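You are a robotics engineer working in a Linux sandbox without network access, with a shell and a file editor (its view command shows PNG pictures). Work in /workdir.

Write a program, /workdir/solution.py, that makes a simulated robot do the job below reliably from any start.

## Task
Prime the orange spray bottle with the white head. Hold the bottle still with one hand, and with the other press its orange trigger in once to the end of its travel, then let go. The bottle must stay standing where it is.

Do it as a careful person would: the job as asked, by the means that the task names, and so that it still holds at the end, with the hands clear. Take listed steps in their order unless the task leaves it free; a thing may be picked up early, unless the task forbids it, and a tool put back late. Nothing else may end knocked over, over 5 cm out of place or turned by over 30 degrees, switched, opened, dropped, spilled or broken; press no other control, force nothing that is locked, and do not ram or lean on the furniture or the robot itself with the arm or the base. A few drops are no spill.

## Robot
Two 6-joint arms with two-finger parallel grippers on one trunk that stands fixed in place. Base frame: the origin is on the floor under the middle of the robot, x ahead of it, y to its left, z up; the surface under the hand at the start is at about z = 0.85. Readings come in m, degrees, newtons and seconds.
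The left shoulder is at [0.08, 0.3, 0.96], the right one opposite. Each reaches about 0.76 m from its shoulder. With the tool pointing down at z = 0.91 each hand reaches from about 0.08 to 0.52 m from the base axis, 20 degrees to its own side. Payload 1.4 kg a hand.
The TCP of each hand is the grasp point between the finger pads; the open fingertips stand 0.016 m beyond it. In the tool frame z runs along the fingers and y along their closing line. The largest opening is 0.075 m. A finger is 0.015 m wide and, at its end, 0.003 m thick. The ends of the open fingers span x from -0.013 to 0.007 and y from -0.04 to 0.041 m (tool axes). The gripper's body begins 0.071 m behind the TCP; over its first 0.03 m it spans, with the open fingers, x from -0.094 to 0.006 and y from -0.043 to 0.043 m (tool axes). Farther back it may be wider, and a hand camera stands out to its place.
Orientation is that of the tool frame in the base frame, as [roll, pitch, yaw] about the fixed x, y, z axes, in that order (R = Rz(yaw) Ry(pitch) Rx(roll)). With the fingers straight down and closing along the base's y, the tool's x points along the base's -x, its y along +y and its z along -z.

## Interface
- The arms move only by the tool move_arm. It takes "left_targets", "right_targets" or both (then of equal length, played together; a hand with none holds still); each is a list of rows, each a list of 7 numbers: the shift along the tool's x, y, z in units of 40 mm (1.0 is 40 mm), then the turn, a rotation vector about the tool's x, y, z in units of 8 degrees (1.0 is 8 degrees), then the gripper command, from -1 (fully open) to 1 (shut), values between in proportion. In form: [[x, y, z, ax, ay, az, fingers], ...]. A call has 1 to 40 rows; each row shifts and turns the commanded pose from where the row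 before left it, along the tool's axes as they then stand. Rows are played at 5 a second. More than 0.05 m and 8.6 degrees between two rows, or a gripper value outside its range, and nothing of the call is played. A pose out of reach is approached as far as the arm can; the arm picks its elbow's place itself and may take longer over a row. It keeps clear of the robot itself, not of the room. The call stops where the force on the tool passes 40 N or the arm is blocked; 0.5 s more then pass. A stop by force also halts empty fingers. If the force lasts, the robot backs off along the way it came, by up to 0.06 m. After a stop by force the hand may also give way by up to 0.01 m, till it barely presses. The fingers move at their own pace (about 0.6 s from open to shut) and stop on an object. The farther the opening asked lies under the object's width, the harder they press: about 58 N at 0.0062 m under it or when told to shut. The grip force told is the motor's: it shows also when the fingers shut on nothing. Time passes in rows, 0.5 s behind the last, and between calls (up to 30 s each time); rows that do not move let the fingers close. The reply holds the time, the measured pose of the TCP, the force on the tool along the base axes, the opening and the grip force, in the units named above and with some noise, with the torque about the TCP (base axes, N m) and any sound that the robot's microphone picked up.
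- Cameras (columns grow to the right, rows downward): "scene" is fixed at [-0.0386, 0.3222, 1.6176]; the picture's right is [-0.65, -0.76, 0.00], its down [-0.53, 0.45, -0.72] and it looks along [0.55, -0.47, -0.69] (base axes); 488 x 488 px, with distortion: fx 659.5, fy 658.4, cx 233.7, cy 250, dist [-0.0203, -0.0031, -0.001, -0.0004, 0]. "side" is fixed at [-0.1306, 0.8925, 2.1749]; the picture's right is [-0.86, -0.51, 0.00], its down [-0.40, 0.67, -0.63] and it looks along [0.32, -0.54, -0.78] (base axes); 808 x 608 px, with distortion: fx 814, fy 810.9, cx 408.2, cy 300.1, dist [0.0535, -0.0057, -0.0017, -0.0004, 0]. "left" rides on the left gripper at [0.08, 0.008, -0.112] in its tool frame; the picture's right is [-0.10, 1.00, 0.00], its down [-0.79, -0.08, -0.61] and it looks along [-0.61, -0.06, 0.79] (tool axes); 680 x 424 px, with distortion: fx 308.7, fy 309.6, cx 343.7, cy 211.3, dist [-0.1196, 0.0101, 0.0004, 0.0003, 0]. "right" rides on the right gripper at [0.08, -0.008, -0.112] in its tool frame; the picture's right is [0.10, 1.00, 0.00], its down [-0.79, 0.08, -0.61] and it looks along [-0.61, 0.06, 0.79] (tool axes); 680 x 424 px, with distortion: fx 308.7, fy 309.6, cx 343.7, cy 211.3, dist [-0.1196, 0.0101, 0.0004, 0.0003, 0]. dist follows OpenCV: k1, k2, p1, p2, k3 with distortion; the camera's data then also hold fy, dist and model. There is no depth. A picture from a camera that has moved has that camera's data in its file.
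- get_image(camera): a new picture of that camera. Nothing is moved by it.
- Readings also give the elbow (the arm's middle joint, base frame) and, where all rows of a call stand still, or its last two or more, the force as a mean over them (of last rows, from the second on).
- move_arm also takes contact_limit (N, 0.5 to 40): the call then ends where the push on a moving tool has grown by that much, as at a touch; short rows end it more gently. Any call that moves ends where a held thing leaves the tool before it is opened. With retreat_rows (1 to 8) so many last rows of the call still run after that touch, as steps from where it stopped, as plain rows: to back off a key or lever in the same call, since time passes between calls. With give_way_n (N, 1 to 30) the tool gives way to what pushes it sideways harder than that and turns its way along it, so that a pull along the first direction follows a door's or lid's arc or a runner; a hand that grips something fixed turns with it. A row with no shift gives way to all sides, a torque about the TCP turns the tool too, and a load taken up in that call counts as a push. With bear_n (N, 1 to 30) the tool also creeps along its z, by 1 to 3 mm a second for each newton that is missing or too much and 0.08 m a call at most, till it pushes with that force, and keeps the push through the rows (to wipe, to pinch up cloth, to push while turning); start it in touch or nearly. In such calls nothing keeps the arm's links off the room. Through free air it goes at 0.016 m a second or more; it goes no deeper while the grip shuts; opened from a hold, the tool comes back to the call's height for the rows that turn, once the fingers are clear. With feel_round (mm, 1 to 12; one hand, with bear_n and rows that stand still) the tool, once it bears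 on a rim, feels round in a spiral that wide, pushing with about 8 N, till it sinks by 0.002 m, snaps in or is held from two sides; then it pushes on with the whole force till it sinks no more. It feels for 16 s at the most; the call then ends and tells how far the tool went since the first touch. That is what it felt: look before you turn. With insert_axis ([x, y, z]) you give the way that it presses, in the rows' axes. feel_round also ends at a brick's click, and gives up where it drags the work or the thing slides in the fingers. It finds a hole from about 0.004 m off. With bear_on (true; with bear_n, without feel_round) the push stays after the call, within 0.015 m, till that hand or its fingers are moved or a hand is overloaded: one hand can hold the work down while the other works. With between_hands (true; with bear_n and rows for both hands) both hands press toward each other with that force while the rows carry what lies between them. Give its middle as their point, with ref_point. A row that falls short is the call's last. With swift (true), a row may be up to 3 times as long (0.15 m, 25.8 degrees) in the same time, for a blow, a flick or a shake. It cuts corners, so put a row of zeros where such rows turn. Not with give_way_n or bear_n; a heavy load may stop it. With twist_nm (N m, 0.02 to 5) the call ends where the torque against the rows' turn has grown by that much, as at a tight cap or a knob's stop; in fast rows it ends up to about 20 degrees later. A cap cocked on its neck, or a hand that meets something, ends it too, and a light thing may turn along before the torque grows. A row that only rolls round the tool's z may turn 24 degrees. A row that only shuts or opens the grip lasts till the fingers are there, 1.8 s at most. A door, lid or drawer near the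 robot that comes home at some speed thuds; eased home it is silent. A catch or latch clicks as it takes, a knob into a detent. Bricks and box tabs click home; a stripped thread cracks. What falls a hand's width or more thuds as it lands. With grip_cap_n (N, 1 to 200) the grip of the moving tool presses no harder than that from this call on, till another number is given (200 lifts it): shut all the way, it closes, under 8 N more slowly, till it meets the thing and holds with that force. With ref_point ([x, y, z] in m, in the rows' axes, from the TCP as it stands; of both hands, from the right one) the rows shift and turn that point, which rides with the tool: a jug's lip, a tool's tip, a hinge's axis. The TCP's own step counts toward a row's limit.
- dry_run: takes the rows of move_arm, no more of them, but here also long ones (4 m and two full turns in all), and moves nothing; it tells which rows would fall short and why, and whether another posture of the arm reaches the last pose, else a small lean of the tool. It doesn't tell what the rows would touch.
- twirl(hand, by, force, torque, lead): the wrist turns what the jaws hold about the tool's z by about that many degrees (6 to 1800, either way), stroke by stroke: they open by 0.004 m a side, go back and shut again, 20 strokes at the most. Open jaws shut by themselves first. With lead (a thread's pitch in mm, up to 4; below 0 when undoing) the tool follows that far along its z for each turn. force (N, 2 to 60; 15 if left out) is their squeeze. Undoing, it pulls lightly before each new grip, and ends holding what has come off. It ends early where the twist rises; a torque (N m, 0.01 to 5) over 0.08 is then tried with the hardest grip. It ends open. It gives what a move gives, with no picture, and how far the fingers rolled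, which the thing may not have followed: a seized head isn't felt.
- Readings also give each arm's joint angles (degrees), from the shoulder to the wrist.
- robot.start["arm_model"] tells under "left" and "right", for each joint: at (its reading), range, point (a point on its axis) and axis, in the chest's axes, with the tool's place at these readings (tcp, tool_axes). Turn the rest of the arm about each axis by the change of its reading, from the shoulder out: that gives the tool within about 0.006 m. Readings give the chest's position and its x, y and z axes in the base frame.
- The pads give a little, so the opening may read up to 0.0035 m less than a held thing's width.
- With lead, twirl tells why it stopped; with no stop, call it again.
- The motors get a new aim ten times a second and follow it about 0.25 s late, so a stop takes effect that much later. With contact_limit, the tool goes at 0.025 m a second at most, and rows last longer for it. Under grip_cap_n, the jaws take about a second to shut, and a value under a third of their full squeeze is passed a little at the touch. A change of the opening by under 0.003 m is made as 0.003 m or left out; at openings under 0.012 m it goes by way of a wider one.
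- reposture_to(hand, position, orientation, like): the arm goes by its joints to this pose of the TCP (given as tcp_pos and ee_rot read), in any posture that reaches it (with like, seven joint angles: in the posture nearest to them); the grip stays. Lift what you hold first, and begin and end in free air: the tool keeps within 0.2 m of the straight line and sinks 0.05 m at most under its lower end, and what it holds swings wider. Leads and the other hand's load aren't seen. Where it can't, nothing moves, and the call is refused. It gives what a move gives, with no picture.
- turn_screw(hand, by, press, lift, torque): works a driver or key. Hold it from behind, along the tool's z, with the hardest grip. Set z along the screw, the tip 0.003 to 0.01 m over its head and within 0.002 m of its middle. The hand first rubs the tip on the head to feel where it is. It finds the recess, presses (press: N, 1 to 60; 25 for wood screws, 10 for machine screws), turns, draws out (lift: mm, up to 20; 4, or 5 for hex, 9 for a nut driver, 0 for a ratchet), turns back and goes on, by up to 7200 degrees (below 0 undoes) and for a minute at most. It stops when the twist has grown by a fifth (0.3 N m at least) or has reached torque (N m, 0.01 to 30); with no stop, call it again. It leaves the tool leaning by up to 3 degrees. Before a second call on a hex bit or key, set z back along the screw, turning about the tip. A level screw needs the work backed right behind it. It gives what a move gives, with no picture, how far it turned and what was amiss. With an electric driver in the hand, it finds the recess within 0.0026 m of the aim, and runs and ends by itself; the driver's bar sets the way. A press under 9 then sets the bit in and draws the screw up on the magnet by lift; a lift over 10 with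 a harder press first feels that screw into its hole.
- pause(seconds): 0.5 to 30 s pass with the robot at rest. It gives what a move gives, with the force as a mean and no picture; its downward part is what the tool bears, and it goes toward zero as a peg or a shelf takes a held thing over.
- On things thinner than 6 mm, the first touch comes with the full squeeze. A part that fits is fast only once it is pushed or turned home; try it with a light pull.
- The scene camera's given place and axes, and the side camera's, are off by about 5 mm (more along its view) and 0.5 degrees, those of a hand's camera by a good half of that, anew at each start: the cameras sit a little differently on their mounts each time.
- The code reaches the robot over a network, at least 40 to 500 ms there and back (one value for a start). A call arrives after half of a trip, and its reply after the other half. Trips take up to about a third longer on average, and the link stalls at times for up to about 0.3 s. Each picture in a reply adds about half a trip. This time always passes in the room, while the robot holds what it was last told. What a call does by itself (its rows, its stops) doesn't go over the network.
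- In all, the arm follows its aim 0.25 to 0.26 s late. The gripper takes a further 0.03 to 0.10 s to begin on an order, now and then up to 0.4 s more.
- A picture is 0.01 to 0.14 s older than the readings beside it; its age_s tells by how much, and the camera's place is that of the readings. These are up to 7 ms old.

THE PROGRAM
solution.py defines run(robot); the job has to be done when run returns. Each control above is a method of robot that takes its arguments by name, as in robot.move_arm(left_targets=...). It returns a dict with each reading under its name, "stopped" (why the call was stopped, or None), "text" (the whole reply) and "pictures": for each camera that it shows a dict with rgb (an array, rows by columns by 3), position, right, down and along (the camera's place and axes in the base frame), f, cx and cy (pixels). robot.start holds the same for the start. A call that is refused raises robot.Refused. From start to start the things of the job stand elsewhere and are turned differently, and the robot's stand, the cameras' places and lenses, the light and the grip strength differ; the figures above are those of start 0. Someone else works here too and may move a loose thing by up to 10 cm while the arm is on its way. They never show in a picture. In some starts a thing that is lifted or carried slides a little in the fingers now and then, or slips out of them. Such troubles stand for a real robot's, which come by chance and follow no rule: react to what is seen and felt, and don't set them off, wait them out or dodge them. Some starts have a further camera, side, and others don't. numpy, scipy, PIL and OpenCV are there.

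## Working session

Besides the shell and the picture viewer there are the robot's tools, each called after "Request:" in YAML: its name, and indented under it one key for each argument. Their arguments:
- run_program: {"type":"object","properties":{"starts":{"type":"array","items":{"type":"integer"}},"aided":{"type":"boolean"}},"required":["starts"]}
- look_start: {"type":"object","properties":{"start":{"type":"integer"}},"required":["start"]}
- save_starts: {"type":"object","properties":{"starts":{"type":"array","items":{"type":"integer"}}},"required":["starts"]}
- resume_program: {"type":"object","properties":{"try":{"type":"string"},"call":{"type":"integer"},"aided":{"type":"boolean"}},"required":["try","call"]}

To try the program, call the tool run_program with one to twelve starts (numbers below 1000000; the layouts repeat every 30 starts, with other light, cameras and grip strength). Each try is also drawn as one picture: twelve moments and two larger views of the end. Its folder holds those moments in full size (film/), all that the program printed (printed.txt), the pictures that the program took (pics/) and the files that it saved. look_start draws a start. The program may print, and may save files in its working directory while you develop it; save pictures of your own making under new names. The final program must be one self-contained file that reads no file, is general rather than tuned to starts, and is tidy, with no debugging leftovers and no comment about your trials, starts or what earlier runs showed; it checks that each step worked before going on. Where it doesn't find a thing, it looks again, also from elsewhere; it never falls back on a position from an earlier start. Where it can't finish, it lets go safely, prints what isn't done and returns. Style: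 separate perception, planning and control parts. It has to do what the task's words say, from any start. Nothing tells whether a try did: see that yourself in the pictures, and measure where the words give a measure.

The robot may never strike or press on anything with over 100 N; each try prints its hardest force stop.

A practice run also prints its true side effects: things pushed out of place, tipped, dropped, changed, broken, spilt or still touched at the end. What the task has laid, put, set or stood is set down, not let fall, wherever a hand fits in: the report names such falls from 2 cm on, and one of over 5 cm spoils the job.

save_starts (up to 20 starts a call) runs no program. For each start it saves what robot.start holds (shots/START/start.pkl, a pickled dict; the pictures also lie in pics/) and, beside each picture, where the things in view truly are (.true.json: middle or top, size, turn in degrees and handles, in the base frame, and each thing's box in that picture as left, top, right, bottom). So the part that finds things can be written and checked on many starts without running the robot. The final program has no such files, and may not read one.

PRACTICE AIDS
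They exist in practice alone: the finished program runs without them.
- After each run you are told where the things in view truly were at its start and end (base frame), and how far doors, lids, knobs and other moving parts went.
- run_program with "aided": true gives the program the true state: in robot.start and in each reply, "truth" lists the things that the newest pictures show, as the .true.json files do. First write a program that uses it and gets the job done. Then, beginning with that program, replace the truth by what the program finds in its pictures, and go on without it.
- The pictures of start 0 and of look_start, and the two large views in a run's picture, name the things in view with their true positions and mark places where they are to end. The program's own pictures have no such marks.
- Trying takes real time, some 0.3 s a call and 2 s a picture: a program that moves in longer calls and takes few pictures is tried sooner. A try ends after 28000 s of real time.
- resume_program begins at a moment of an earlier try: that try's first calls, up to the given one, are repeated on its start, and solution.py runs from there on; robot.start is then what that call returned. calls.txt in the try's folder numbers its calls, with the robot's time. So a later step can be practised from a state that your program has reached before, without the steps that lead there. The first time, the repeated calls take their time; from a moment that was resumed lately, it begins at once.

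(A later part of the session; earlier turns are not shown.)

View /workdir/dev/m1.png

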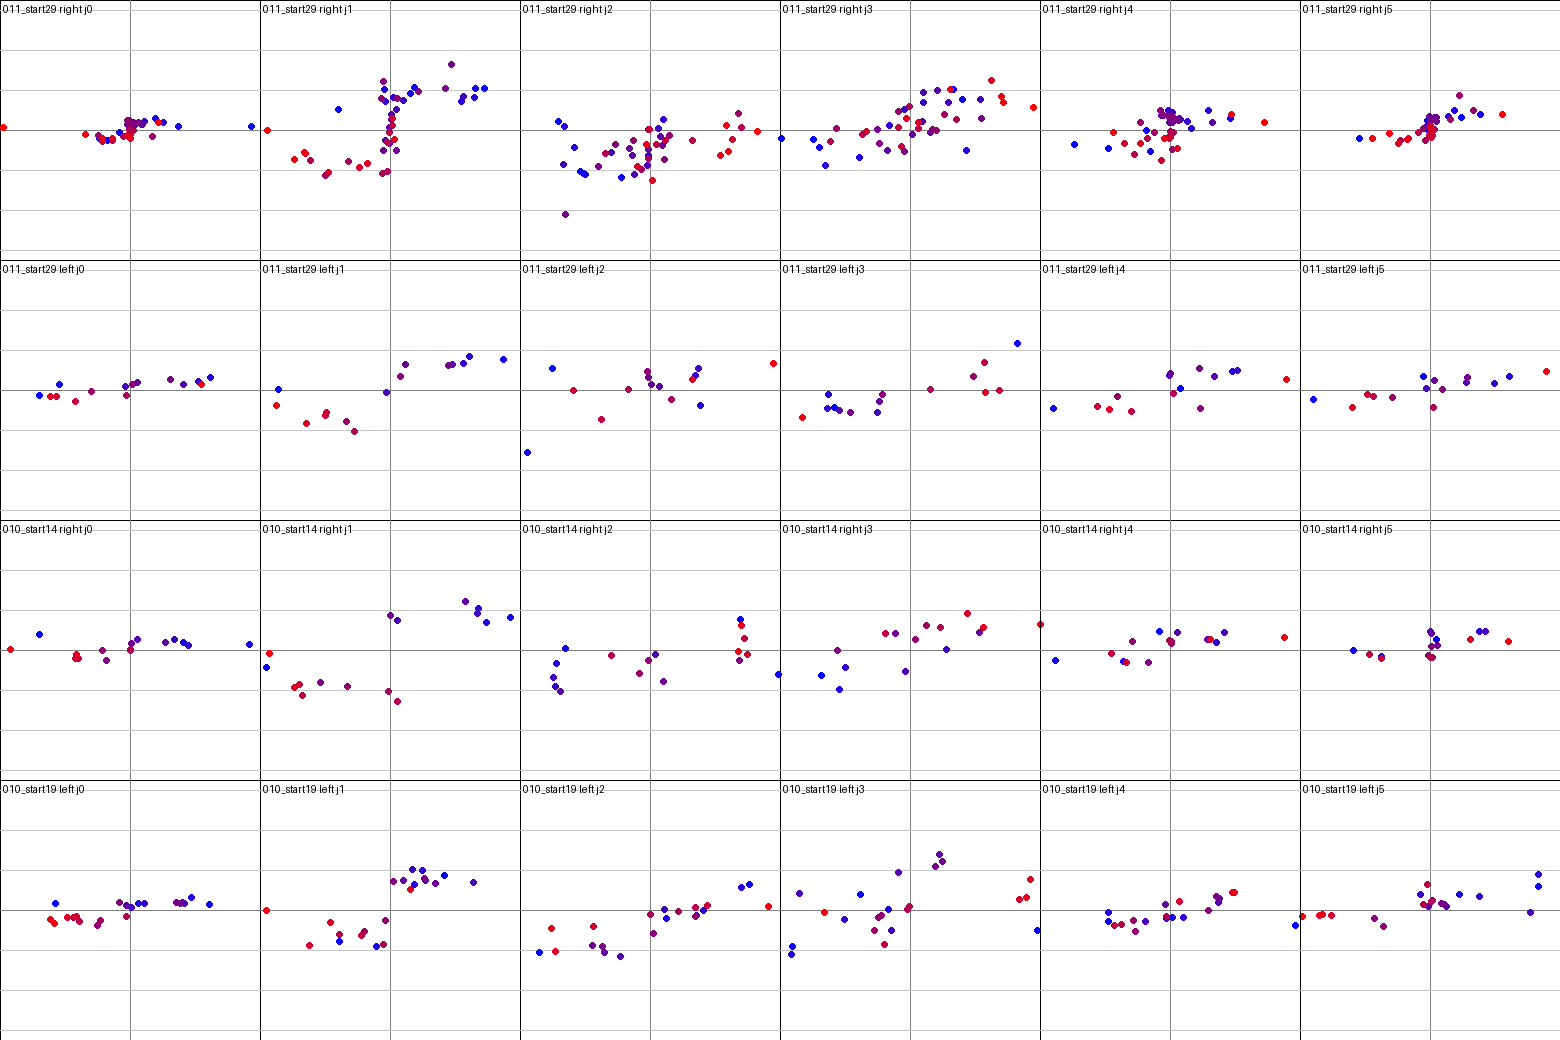

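```bash
cd /workdir/dev; wc -l p*.py; cat p1_base.py p6_control.py
```

```text
   81 p1_base.py
   91 p2_shapes.py
   65 p3_models.py
  225 p4_see.py
  303 p5_plan.py
  101 p6_control.py
  248 p7_job.py
 1114 total
"""Prime a trigger spray bottle: one hand holds its head, the other squeezes the trigger.

The squeezing hand closes one finger on the trigger and the other on the back of the
collar, as a person's hand does, so that the stroke does not push the bottle over.

Parts: geometry, shapes, perception, planning, control, job.
Lengths are in metres and angles in degrees, except that shapes are written in millimetres.
"""
from contextlib import suppress
from dataclasses import dataclass
from functools import lru_cache
from itertools import product

import cv2
import numpy as np
from scipy.optimize import minimize
from scipy.spatial import ConvexHull, cKDTree
from scipy.spatial.transform import Rotation

MM = 1e-3
BENCH_Z = 0.85
HANDS = ("left", "right")
UP = np.array([0.0, 0.0, 1.0])


# ---------------------------------------------------------------------------- geometry

def grid(*axes):
    return np.array(list(product(*axes)), float)


def pose(axes=np.eye(3), place=(0, 0, 0)):
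    """4 x 4 pose(s) from rotation(s) and position(s)."""
    axes, place = np.asarray(axes, float), np.asarray(place, float)
    out = np.zeros(np.broadcast_shapes(axes.shape[:-2], place.shape[:-1]) + (4, 4))
    out[..., :3, :3], out[..., :3, 3], out[..., 3, 3] = axes, place, 1
    return out


def shift(x=0.0, y=0.0, z=0.0):
    return pose(place=(x, y, z))


def inverse(frame):
    return np.linalg.inv(frame)


def carry(frame, points):
    """Points given in a frame (or in each of many frames), seen from its parent."""
    return points @ np.swapaxes(frame[..., :3, :3], -1, -2) + frame[..., None, :3, 3]


def turn(vector):
    return Rotation.from_rotvec(vector, degrees=True).as_matrix()


def turn_of(axes):
    return Rotation.from_matrix(axes).as_rotvec(degrees=True)


def unit(vectors):
    return vectors / np.maximum(np.linalg.norm(vectors, axis=-1, keepdims=True), 1e-12)


def blend(a, b, share):
    """The pose that lies this share of the way from a to b."""
    axes = turn(share * turn_of(b[:3, :3] @ a[:3, :3].T)) @ a[:3, :3]
    return pose(axes, a[:3, 3] + share * (b[:3, 3] - a[:3, 3]))


def apart(a, b):
    """Distance and angle between two poses."""
    return np.linalg.norm(a[:3, 3] - b[:3, 3]), np.linalg.norm(turn_of(a[:3, :3] @ b[:3, :3].T))


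def tool_axes(heading, pitch, roll):
    """Fingers toward a heading and pitched down; at roll 0 the camera hangs below them."""
    level = np.array([[0, 0, 1], [0, 1, 0], [-1, 0, 0]])
    return turn([0, 0, heading]) @ turn([0, pitch, 0]) @ level @ turn([0, 0, roll])


# ----------------------------------------------------------------------------- control

class Setback(Exception):
    """A step did not work out; the hands can back off and try again."""


class Lost(Setback):
    """The bottle is not seen where it was."""


class Hand:
    """Drives one arm, and keeps where this arm's own readings put the bottle."""

    ROWS_PER_CALL = 40

    def __init__(self, robot, name):
        self.robot, self.name = robot, name
        self.arm = Arm(robot.start, name)
        self.read(robot.start)
        self.command, self.grip = self.tool, -1.0
        self.mount_error = mount_error(robot.start["pictures"][name], self.tool, self.opening)
        self.bottle, self.seen_from = None, None
        self.way_back = []

    def read(self, reply):
        axes = Rotation.from_euler("xyz", reply[f"{self.name}_ee_rot"], degrees=True).as_matrix()
        self.tool = pose(axes, reply[f"{self.name}_tcp_pos"])
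        self.q = np.array(reply[f"{self.name}_joint angles"])[Arm.JOINTS]
        self.opening = reply[f"{self.name}_opening"]
        self.reply = reply

    def heard(self, sound):
        return sound in str(self.reply.get("heard"))

    def play(self, poses=(), rest=1, **options):
        """Command a row to each pose, then some rows at rest."""
        poses = [*poses] + [poses[-1] if len(poses) else self.command] * rest
        for first in range(0, len(poses), self.ROWS_PER_CALL):
            chunk = np.array([self.command, *poses[first:first + self.ROWS_PER_CALL]])
            rows = [[*(step[:3, 3] / 0.04), *(turn_of(step[:3, :3]) / 8), self.grip]
                    for step in inverse(chunk[:-1]) @ chunk[1:]]
            try:
                reply = self.robot.move_arm(**{f"{self.name}_targets": np.round(rows, 5).tolist()}, **options)
            except self.robot.Refused as refusal:
                raise Setback(f"a move of the {self.name} arm was refused ({refusal})") from refusal
            self.read(reply)
            self.command = chunk[-1]
            distance, angle = apart(self.command, self.tool)
            if reply["stopped"] or "out of reach" in reply["text"] or distance > 0.04 or angle > 12:
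                self.command = self.tool
                raise Setback(f"the {self.name} arm did not get through ({reply['stopped'] or 'it fell short'})")

    def line(self, goal, step):
        distance, angle = apart(self.command, goal)
        count = int(max(distance / step, angle / 4)) + 1
        return [blend(self.command, goal, (i + 1) / count) for i in range(count)]

    def travel(self, path):
        """Follow a finely sampled path of joint angles."""
        tools = self.arm.posture(path)[0]
        steps = np.array([apart(a, b) for a, b in zip(tools, tools[1:])]) / [0.025, 6]
        rows = np.cumsum(np.maximum(steps.max(1), abs(np.diff(path, axis=0)).max(1) / 4))
        marks = np.searchsorted(rows, np.linspace(0, rows[-1], int(rows[-1]) + 2)[1:]).clip(max=len(rows) - 1)
        self.play(self.line(tools[marks[0] + 1], 0.025) + list(tools[marks[1:] + 1]))

    def still_to_go(self, goal):
        """The shift (mm) and turn that lead to a pose, along the tool's axes."""
        step = inverse(self.tool) @ goal
        return np.r_[step[:3, 3] / MM, turn_of(step[:3, :3])]

    def reach(self, goal, slack, step=0.008):
        """Go straight to a pose, then work off what sag and friction leave beyond a slack (mm along each axis)."""
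        slack = np.r_[np.broadcast_to(slack, 3), 1.2, 1.2, 1.2]
        for gain in (1, 0.75, 0.75, 0.75, 0.75):
            mend = self.still_to_go(goal)
            mend *= gain * (abs(mend) > slack / 2)
            axes = self.tool[:3, :3] @ turn(mend[3:]) @ self.tool[:3, :3].T @ self.command[:3, :3]
            self.play(self.line(pose(axes, self.command[:3, 3] + self.tool[:3, :3] @ mend[:3] * MM), step))
            if (abs(self.still_to_go(goal)) < slack).all():
                return
        if (abs(self.still_to_go(goal)) > slack + 7).any():
            raise Setback(f"the {self.name} hand is held up")

    def shut(self, force):
        self.grip = 1.0
        self.play(rest=8, grip_cap_n=force)

    def open(self):
        for rows in (5, 8, 8):
            if self.grip > -1 or self.opening < OPEN - 3 * MM:
                self.grip = -1.0
                with suppress(Setback):
                    self.play(rest=rows)

    def withdraw(self):
        """Open and go back along the way by which the hand came in."""
        self.open()
        while self.way_back:
            station = self.way_back.pop()
            with suppress(Setback):
                self.reach(station, (4, 3, 8) if len(self.way_back) > 2 else 15, 0.012)
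```

```bash
cd /workdir/dev; cat p7_job.py; cat wrap.py; cat build.sh; cat t2.py; cat t_fric.py
```

```text
# --------------------------------------------------------------------------------- job

class Impossible(Exception):
    """Trying again would not help."""


def has_moved(bottle, before):
    distance, angle = apart(bottle, before)
    return distance > 0.025 or angle > 20


class Job:
    ATTEMPTS = 8
    HOLD_FORCE, SQUEEZE_FORCES = 30, (30, 45)
    HOLD_SLACK, SQUEEZE_SLACK = (3.5, 1.5, 3.5), (2.0, 1.8, 2.5)

    def __init__(self, robot):
        self.robot = robot
        self.hands = {name: Hand(robot, name) for name in HANDS}
        self.arms = {name: hand.arm for name, hand in self.hands.items()}
        self.fixed_cameras = [name for name in robot.start["pictures"] if name not in HANDS]
        self.squeezer, self.holder = self.hands.values()
        self.failed_grasps, self.failed_lookouts = [], []
        self.stand = None
        self.pressed = False

    def other(self, hand):
        return self.holder if hand is self.squeezer else self.squeezer

    # Looking

    def picture(self, camera):
        return self.robot.get_image(camera=camera)["pictures"][camera]

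    def view(self, hand):
        picture, other = self.picture(hand.name), self.other(hand)
        if hand.mount_error is None:
            hand.mount_error = mount_error(picture, hand.tool, hand.opening)
        hands = [(hand.tool, hand.opening, 2 * MM)]
        if hand.seen_from is not None and other.seen_from is not None:
            hands.append((hand.bottle.frame @ inverse(other.bottle.frame) @ other.tool, other.opening, 5 * MM))
        return View(picture, hand.mount_error, hands)

    def look(self, hand):
        """Bring the hand's own idea of the bottle up to date; a setback if the bottle isn't where it was."""
        view = self.view(hand)
        if hand.seen_from is None:
            belief = search_near(view, hand.bottle.frame)
        else:
            distance, angle = apart(hand.tool, hand.seen_from)
            belief = track(view, hand.bottle.loosened(1.5 + 70 * distance + 0.1 * angle, 0.5 + 20 * distance))
        if belief is None:
            raise Lost(f"the {hand.name} hand does not see the bottle where it was")
        hand.bottle, hand.seen_from = belief, hand.tool
        return view

    def sight(self):
        """The bottle as the fixed cameras show it now; None if none does."""
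        found = [search_bench(View(self.picture(camera))) for camera in self.fixed_cameras]
        found = sorted(filter(None, found), key=lambda belief: -belief.support)
        if not found:
            return None
        distance, angle = apart(found[0].frame, found[-1].frame)
        agree = distance < 0.05 and angle < 20
        return Belief(blend(found[0].frame, found[-1].frame, 0.5 if agree else 0), found[0].doubt)

    def sightings(self):
        """One look after another: as the arms stand, with them out of the way, then with the hands from above."""
        yield self.sight()
        for spread_out in (10, 35):
            for hand in self.hands.values():
                self.rest(hand, spread_out)
            yield self.sight()
        for outward, hand in product((-10, -30, 10), self.hands.values()):
            self.go(hand, perch(hand.arm, outward, 70, 0.22, 0.24))
            yield search_bench(self.view(hand), HAND_DOUBT)

    def find_bottle(self):
        for hand in self.hands.values():
            hand.seen_from = None
        belief = next(filter(None, self.sightings()), None)
        if belief is None:
            raise Impossible("the bottle is nowhere to be seen")
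        if self.stand is not None and has_moved(belief.frame, self.stand):
            self.failed_grasps, self.failed_lookouts = [], []
        self.stand = belief.frame
        for hand in self.hands.values():
            hand.bottle = belief

    # Moving through free air

    def surroundings(self, hand):
        """The bottle and the other arm's spheres, as this arm's readings would put them."""
        other = self.other(hand)
        centres, radii = other.arm.spheres(other.q)
        if hand.bottle is None:
            return None, (centres, radii)
        return hand.bottle.frame, (centres + neck_of(hand.bottle.frame) - neck_of(other.bottle.frame), radii)

    def go(self, hand, goal):
        if abs(goal - hand.q).max() < 3:
            return
        path = plan_transit(hand.arm, hand.q, goal, *self.surroundings(hand))
        if path is None:
            raise Setback(f"the {hand.name} arm finds no free path")
        hand.travel(path)

    def rest(self, hand, spread_out=10):
        self.go(hand, plan_rest(hand.arm, *self.surroundings(hand), spread_out))

    def go_to_lookout(self, hand, grasp):
        """Go where the hand sees its grasp from a safe distance, look, and give the way in from there."""
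        bottle, other = self.surroundings(hand)
        way = plan_way(hand.arm, bottle, grasp, other, self.failed_lookouts)
        if way is None:
            self.failed_grasps.append(grasp.tool)
            raise Setback(f"the {hand.name} arm has no way to the bottle")
        try:
            self.go(hand, hand.arm.joints(bottle @ way[0])[0])
            hand.seen_from = None
            self.look(hand)
        except Setback:
            self.failed_lookouts.append(way[0])
            raise
        return way

    def choose_plan(self, earlier=None):
        """The best plan as things are known now; an earlier one stays unless it has become much worse."""
        state = self.arms, {name: hand.bottle.frame for name, hand in self.hands.items()}, self.failed_grasps
        plan = plan_grasps(*state)
        if plan is None:
            raise Impossible("the bottle stands where the two hands cannot both get at it")
        return earlier if earlier and earlier.cost(*state) < plan.cost(*state) + 0.3 else plan

    def take_posts(self):
        """Bring both hands to the lookouts of a plan that still holds after what they see there."""
        plan = self.choose_plan()
        for _ in range(3):
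            self.squeezer, self.holder = self.hands[plan.squeezer], self.hands[plan.holder]
            self.rest(self.holder)
            squeeze_way = self.go_to_lookout(self.squeezer, plan.squeeze)
            hold_way = self.go_to_lookout(self.holder, plan.hold)
            self.look(self.squeezer)
            earlier, plan = plan, self.choose_plan(plan)
            if plan is earlier:
                return plan, squeeze_way, hold_way
        raise Setback("no plan holds up at a closer look")

    # Working at the bottle

    def close_in(self, hand, way, last_stations, last_slack):
        """Go along a way and through some last poses in the bottle's frame, looking and correcting at each."""
        for station, slack in zip(way[1:] + last_stations, [7, 4, 3] + [last_slack] * len(last_stations)):
            hand.way_back.append(hand.tool)
            for bound in (1.4, 1.4, 1.7, 2.0, 2.5):
                hand.reach(hand.bottle.frame @ station, slack)
                self.look(hand)
                if (abs(hand.still_to_go(hand.bottle.frame @ station)[:3]) / slack).max() < bound:
                    break
            else:
                raise Setback(f"the {hand.name} hand does not get to its place at the bottle")

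    def hold(self, grasp, way):
        self.close_in(self.holder, way, [grasp.tool], self.HOLD_SLACK)
        self.holder.shut(self.HOLD_FORCE)
        self.check_hold()
        for hand in self.hands.values():
            hand.bottle = Belief(hand.bottle.frame @ grasp.drag, hand.bottle.doubt).loosened(3, 3)

    def check_hold(self):
        if not -5 * MM < self.holder.opening - HEAD_WIDTH < 3 * MM:
            raise Setback(f"the {self.holder.name} hand has not got the bottle's head between its fingers")

    def squeeze(self, grasp, way):
        hand = self.squeezer
        self.look(hand)
        self.close_in(hand, way, [grasp.tool @ shift(z=-back) for back in (0.028, 0.012, 0)], self.SQUEEZE_SLACK)
        self.holder.read(hand.reply)
        self.check_hold()
        self.press()

    def press(self):
        """One stroke, harder if need be, till the trigger is heard or seen to be at the end of its travel."""
        hand = self.squeezer
        for force in self.SQUEEZE_FORCES:
            try:
                hand.shut(force)
            finally:
                self.pressed = hand.heard("click")
            if self.pressed:
                return
        angle = trigger_angle(self.view(hand), hand.bottle.loosened(3, 2))
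        self.pressed = 0.038 < hand.opening < 0.057 if angle is None else angle > TRIGGER_TRAVEL - 2
        if not self.pressed:
            raise Setback("the trigger did not go in to the end of its travel")

    def attempt(self):
        self.find_bottle()
        plan, squeeze_way, hold_way = self.take_posts()
        for step, grasp, way in ((self.hold, plan.hold, hold_way), (self.squeeze, plan.squeeze, squeeze_way)):
            try:
                step(grasp, way)
            except Setback:
                self.failed_grasps.append(grasp.tool)
                raise

    def let_go(self):
        """The trigger first, so that the bottle is held for as long as fingers are around its neck."""
        self.squeezer.withdraw()
        self.holder.withdraw()

    def prime(self):
        for _ in range(self.ATTEMPTS):
            try:
                self.attempt()
            except Setback as setback:
                print(f"Backing off: {setback}.")
            finally:
                self.let_go()
            if self.pressed:
                return
        raise Impossible("every attempt has failed")

    def finish(self):
        """Take the hands away and tell what is amiss with the bottle."""
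        faults, angle = [], None
        with suppress(Lost):
            angle = trigger_angle(self.look(self.squeezer), self.squeezer.bottle)
        if angle is None or angle > 5:
            faults.append("the trigger is not seen to have sprung back")
        for hand in (self.squeezer, self.holder):
            with suppress(Setback):
                self.rest(hand)
        belief = self.sight()
        if belief is None or has_moved(belief.frame, self.stand):
            faults.append("the bottle is not seen to stand where it stood")
        return faults


def run(robot):
    job = Job(robot)
    try:
        job.prime()
    except Impossible as reason:
        print(f"Not done: the trigger has not been pressed, because {reason}.")
        return
    faults = job.finish()
    print(f"The trigger was pressed once, but {' and '.join(faults)}." if faults else "The bottle is primed.")


# ---- development recorder
import pickle, time, traceback
_run = run
LOG = []
_DET = open('detail.txt', 'w'); _SUM = dict(sup=1, moves=[], looks=0)
def det(*a): print(*a, file=_DET, flush=True)
def _truth(r):
    tr = r.get('truth', [])
    if isinstance(tr, dict): tr = tr.get('things', [])
    b = [t for t in tr if t['name'] == 'bike degreaser bottle']; g = [t for t in tr if t['name'].endswith('bottle trigger')]
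    return (b[0]['centre'], b[0]['yaw'], b[0]['tilt'], g[0]['now'] if g else None) if b else None
class Rec:
    def __init__(s, robot): s.r = robot; s.start = robot.start; s.Refused = robot.Refused; s.tr = None; s.t = 0
    def note(s, r):
        tr = _truth(r); s.t = r.get('t', s.t)
        if tr and tr != s.tr:
            det('      TRUTH t=%.1f' % s.t, tr)
            if s.tr and (np.hypot(*(np.array(tr[0]) - s.tr[0])[:2]) > .0045 or tr[2] > 2): print('MOVED t=%.0f' % s.t, s.tr, '->', tr)
            s.tr = tr
    def move_arm(s, **k):
        r = s.r.move_arm(**k); s.note(r); LOG.append(('move', k, {a: b for a, b in r.items() if a not in ('truth', 'pictures')}, _truth(r)))
        if r['stopped'] or r.get('heard') not in (None, 'click', ['click']) or 'reach' in r['text']: print('   !!', r['t'], r['stopped'], r.get('heard'), [l for l in r['text'].split('\n') if 'reach' in l])
        return r
    def get_image(s, camera):
        r = s.r.get_image(camera=camera); s.note(r); p = dict(r['pictures'][camera]); p['rgb'] = cv2.imencode('.png', p['rgb'])[1]
        LOG.append(('image', camera, p, _truth(r))); return r
def _desc(T):
    z = T[:3, 2]; hd = np.degrees(np.arctan2(z[1], z[0])); p = -np.degrees(np.arcsin(z[2])); r = turn_of(tool_axes(hd, p, 0).T @ T[:3, :3])[2]
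    return 'hd%4.0f p%3.0f r%4.0f at %s' % (hd, p, r, (T[:3, 3] * 1e3).round(1))
def _hook(cls, name, after):
    f = getattr(cls, name)
    def g(self, *a, **k):
        r = f(self, *a, **k); after(self, r, *a); return r
    setattr(cls, name, g)
_view = Job.view
def _v(self, hand):
    v = _view(self, hand); LOG.append(('view', hand.name, v.hands, hand.mount_error, hand.bottle, hand.seen_from, hand.tool)); self._before = hand.bottle; return v
Job.view = _v
def _looked(self, v, hand):
    b = hand.bottle; d = inverse(self._before.frame) @ b.frame
    LOG.append(('belief', hand.name, b.frame, b.doubt))
    _SUM['sup'] = min(_SUM['sup'], b.support)
    det('%5.1f look %-5s sup %.2f like %.2f  d %s %s  sd %s | %s' % (self.robot.t, hand.name, b.support, likeness(v, b.frame, np.zeros((1, 3)))[0], ((carry(d, NECK[None])[0] - NECK) * 1e3).round(1), turn_of(d[:3, :3]).round(1), np.sqrt(np.diag(b.doubt)).round(1)[[0, 1, 2, 5]], _desc(inverse(b.frame) @ hand.tool)))
_hook(Job, 'look', _looked)
_hook(Job, 'choose_plan', lambda s, P, e=None: (det if P is e or not _SUM.setdefault('p', []).append(1) and len(_SUM['p']) == 1 else print)('PLAN %.2f squeezer %s %s | hold %s' % (P.cost(s.arms, {n: h.bottle.frame for n, h in s.hands.items()}, ()), P.squeezer, _desc(P.squeeze.tool), _desc(P.hold.tool))))
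_hook(Job, 'sight', lambda s, b: (det if b else print)('SIGHT', b and (b.frame[:3, 3].round(3), turn_of(b.frame[:3, :3]).round(1))))
_hook(Hand, 'shut', lambda h, r, *a: print('SHUT', h.name, a[0], h.opening, h.reply.get('heard') or '', end='; ') or det('SHUT', h.name, a, h.opening, h.reply[h.name + '_finger_force']))
def _pr(s, r, *a):
    a = trigger_angle(s.view(s.squeezer), s.squeezer.bottle.loosened(3, 2)); print('seen', a, end='; ')
_hook(Job, 'press', _pr)
_hook(Hand, 'reach', lambda h, r, goal, slack, *a: det('        reach t=%.1f' % h.robot.t, h.name, slack, h.still_to_go(goal).round(1)))
def run(robot):
    np.set_printoptions(suppress=True, linewidth=200); t0 = time.process_time(); rec = Rec(robot)
    try: _run(rec)
    except Exception: traceback.print_exc(); print(traceback.format_exc())
    print('cpu %.0f, t %.0f, min support %.2f' % (time.process_time() - t0, rec.t, _SUM['sup']))
    plain = lambda l: tuple((x.frame, x.doubt) if isinstance(x, Belief) else x for x in l)
    pickle.dump([plain(l) for l in LOG], open('log.pkl', 'wb'))
#!/bin/bash
# build.sh [final]
cd /workdir/dev
python - "$@" <<'P'
import glob,sys
s='\n\n\n'.join(open(f).read().strip('\n') for f in sorted(glob.glob('p[0-9]_*.py')))+'\n'
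if 'final' not in sys.argv: s+=open('wrap.py').read()
open('../solution.py','w').write(s)
P
from lib import *
np.set_printoptions(suppress=True,linewidth=200,precision=1)
run,h,t0,t1=sys.argv[1],sys.argv[2],float(sys.argv[3]),float(sys.argv[4])
L=pickle.load(open(f'../runs/{run}/log.pkl','rb'))
s=start(int(run.split('start')[1])%30); arm=Arm(s,h); print(arm.limits.T)
for l in L:
    if l[0]=='move' and t0<=l[2]['t']<=t1 and h+'_targets' in l[1]:
        r=l[2]; rows=np.array(l[1][h+'_targets'])
        print('%.1f'%r['t'],len(rows),rows[:,:3].sum(0)*40,rows[:,3:6].sum(0)*8,'pos',np.array(r[h+'_tcp_pos'])*1e3,'q',np.array(r[h+'_joint angles'])[Arm.JOINTS],'F',np.array(r[h+'_contact_force']),r['stopped'] or '')
        last=r
print(last['text'])
from lib import *
np.set_printoptions(suppress=True,linewidth=200,precision=2)
def moves(run):
    L=pickle.load(open(f'{D}/../runs/{run}/log.pkl','rb')); n=int(run.split('start')[1])
    s=start(n%30); out={h:[] for h in HANDS}; arms={h:Arm(s,h) for h in HANDS}
    first=[l for l in L if l[0]=='move'][0][2]
    cmd={h:toolof(s,h) for h in HANDS}; prev={h:arms[h].joints(cmd[h])[0] for h in HANDS}
    if n>=40: return None
    for l in L:
        if l[0]!='move': continue
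        for h in HANDS:
            if h+'_targets' in l[1]:
                qs=[]
                for r in l[1][h+'_targets']:
                    cmd[h]=cmd[h]@pose(turn(np.array(r[3:6])*8),np.array(r[:3])*.04); qs.append(arms[h].joints(cmd[h])[0])
                q=arms[h].joints(toolof(l[2],h))[0]
                out[h].append(dict(t=l[2]['t'],qc=qs[-1],qs=np.array(qs),q=q,dq=q-prev[h],grip=r[6],F=l[2][h+'_contact_force'])); prev[h]=q
    return out
if __name__=='__main__':
    import PIL.ImageDraw
    runs=[os.path.basename(r) for r in sorted(glob.glob('../runs/01[01]_*')) if not r.endswith('41')]
    W=260; im=Image.new('RGB',(W*6,W*4),'white'); d=ImageDraw.Draw(im)
    for k,(run,h) in enumerate([('011_start29','right'),('011_start29','left'),('010_start14','right'),('010_start19','left')]):
        M=[m for m in moves(run)[h] if m['grip']<0]
        for j in range(6):
            d.rectangle([j*W,k*W,j*W+W,k*W+W],outline='black'); d.line([j*W+W/2,k*W,j*W+W/2,k*W+W],fill='grey')
            for y in range(-3,4): d.line([j*W,k*W+W/2-y*40,j*W+W,k*W+W/2-y*40],fill=(200,200,200) if y else 'grey')
            for i,m in enumerate(M):
                x=j*W+W/2+np.arcsinh(m['dq'][j]*3)*22; y=k*W+W/2-(m['qc']-m['q'])[j]*40; c=int(255*i/len(M))
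                d.ellipse([x-3,y-3,x+3,y+3],fill=(c,0,255-c))
            d.text((j*W+3,k*W+3),f'{run} {h} j{j}',fill='black')
    im.save('m1.png')
    for run in runs:
        for h in HANDS:
            M=[m for m in moves(run)[h][2:-1] if m['grip']<0]; e=np.array([m['qc']-m['q'] for m in M]); dq=np.array([m['dq'] for m in M])
            up=[e[dq[:,j]>.5,j] for j in range(6)]; dn=[e[dq[:,j]<-.5,j] for j in range(6)]
            print(run,'%-5s'%h,'half',np.array([(u.mean()-v.mean())/2 if len(u) and len(v) else np.nan for u,v in zip(up,dn)]),'mid',np.array([(u.mean()+v.mean())/2 if len(u) and len(v) else np.nan for u,v in zip(up,dn)]),'sd',np.array([np.r_[u-u.mean(),v-v.mean()].std() if len(u) and len(v) else np.nan for u,v in zip(up,dn)]))
```

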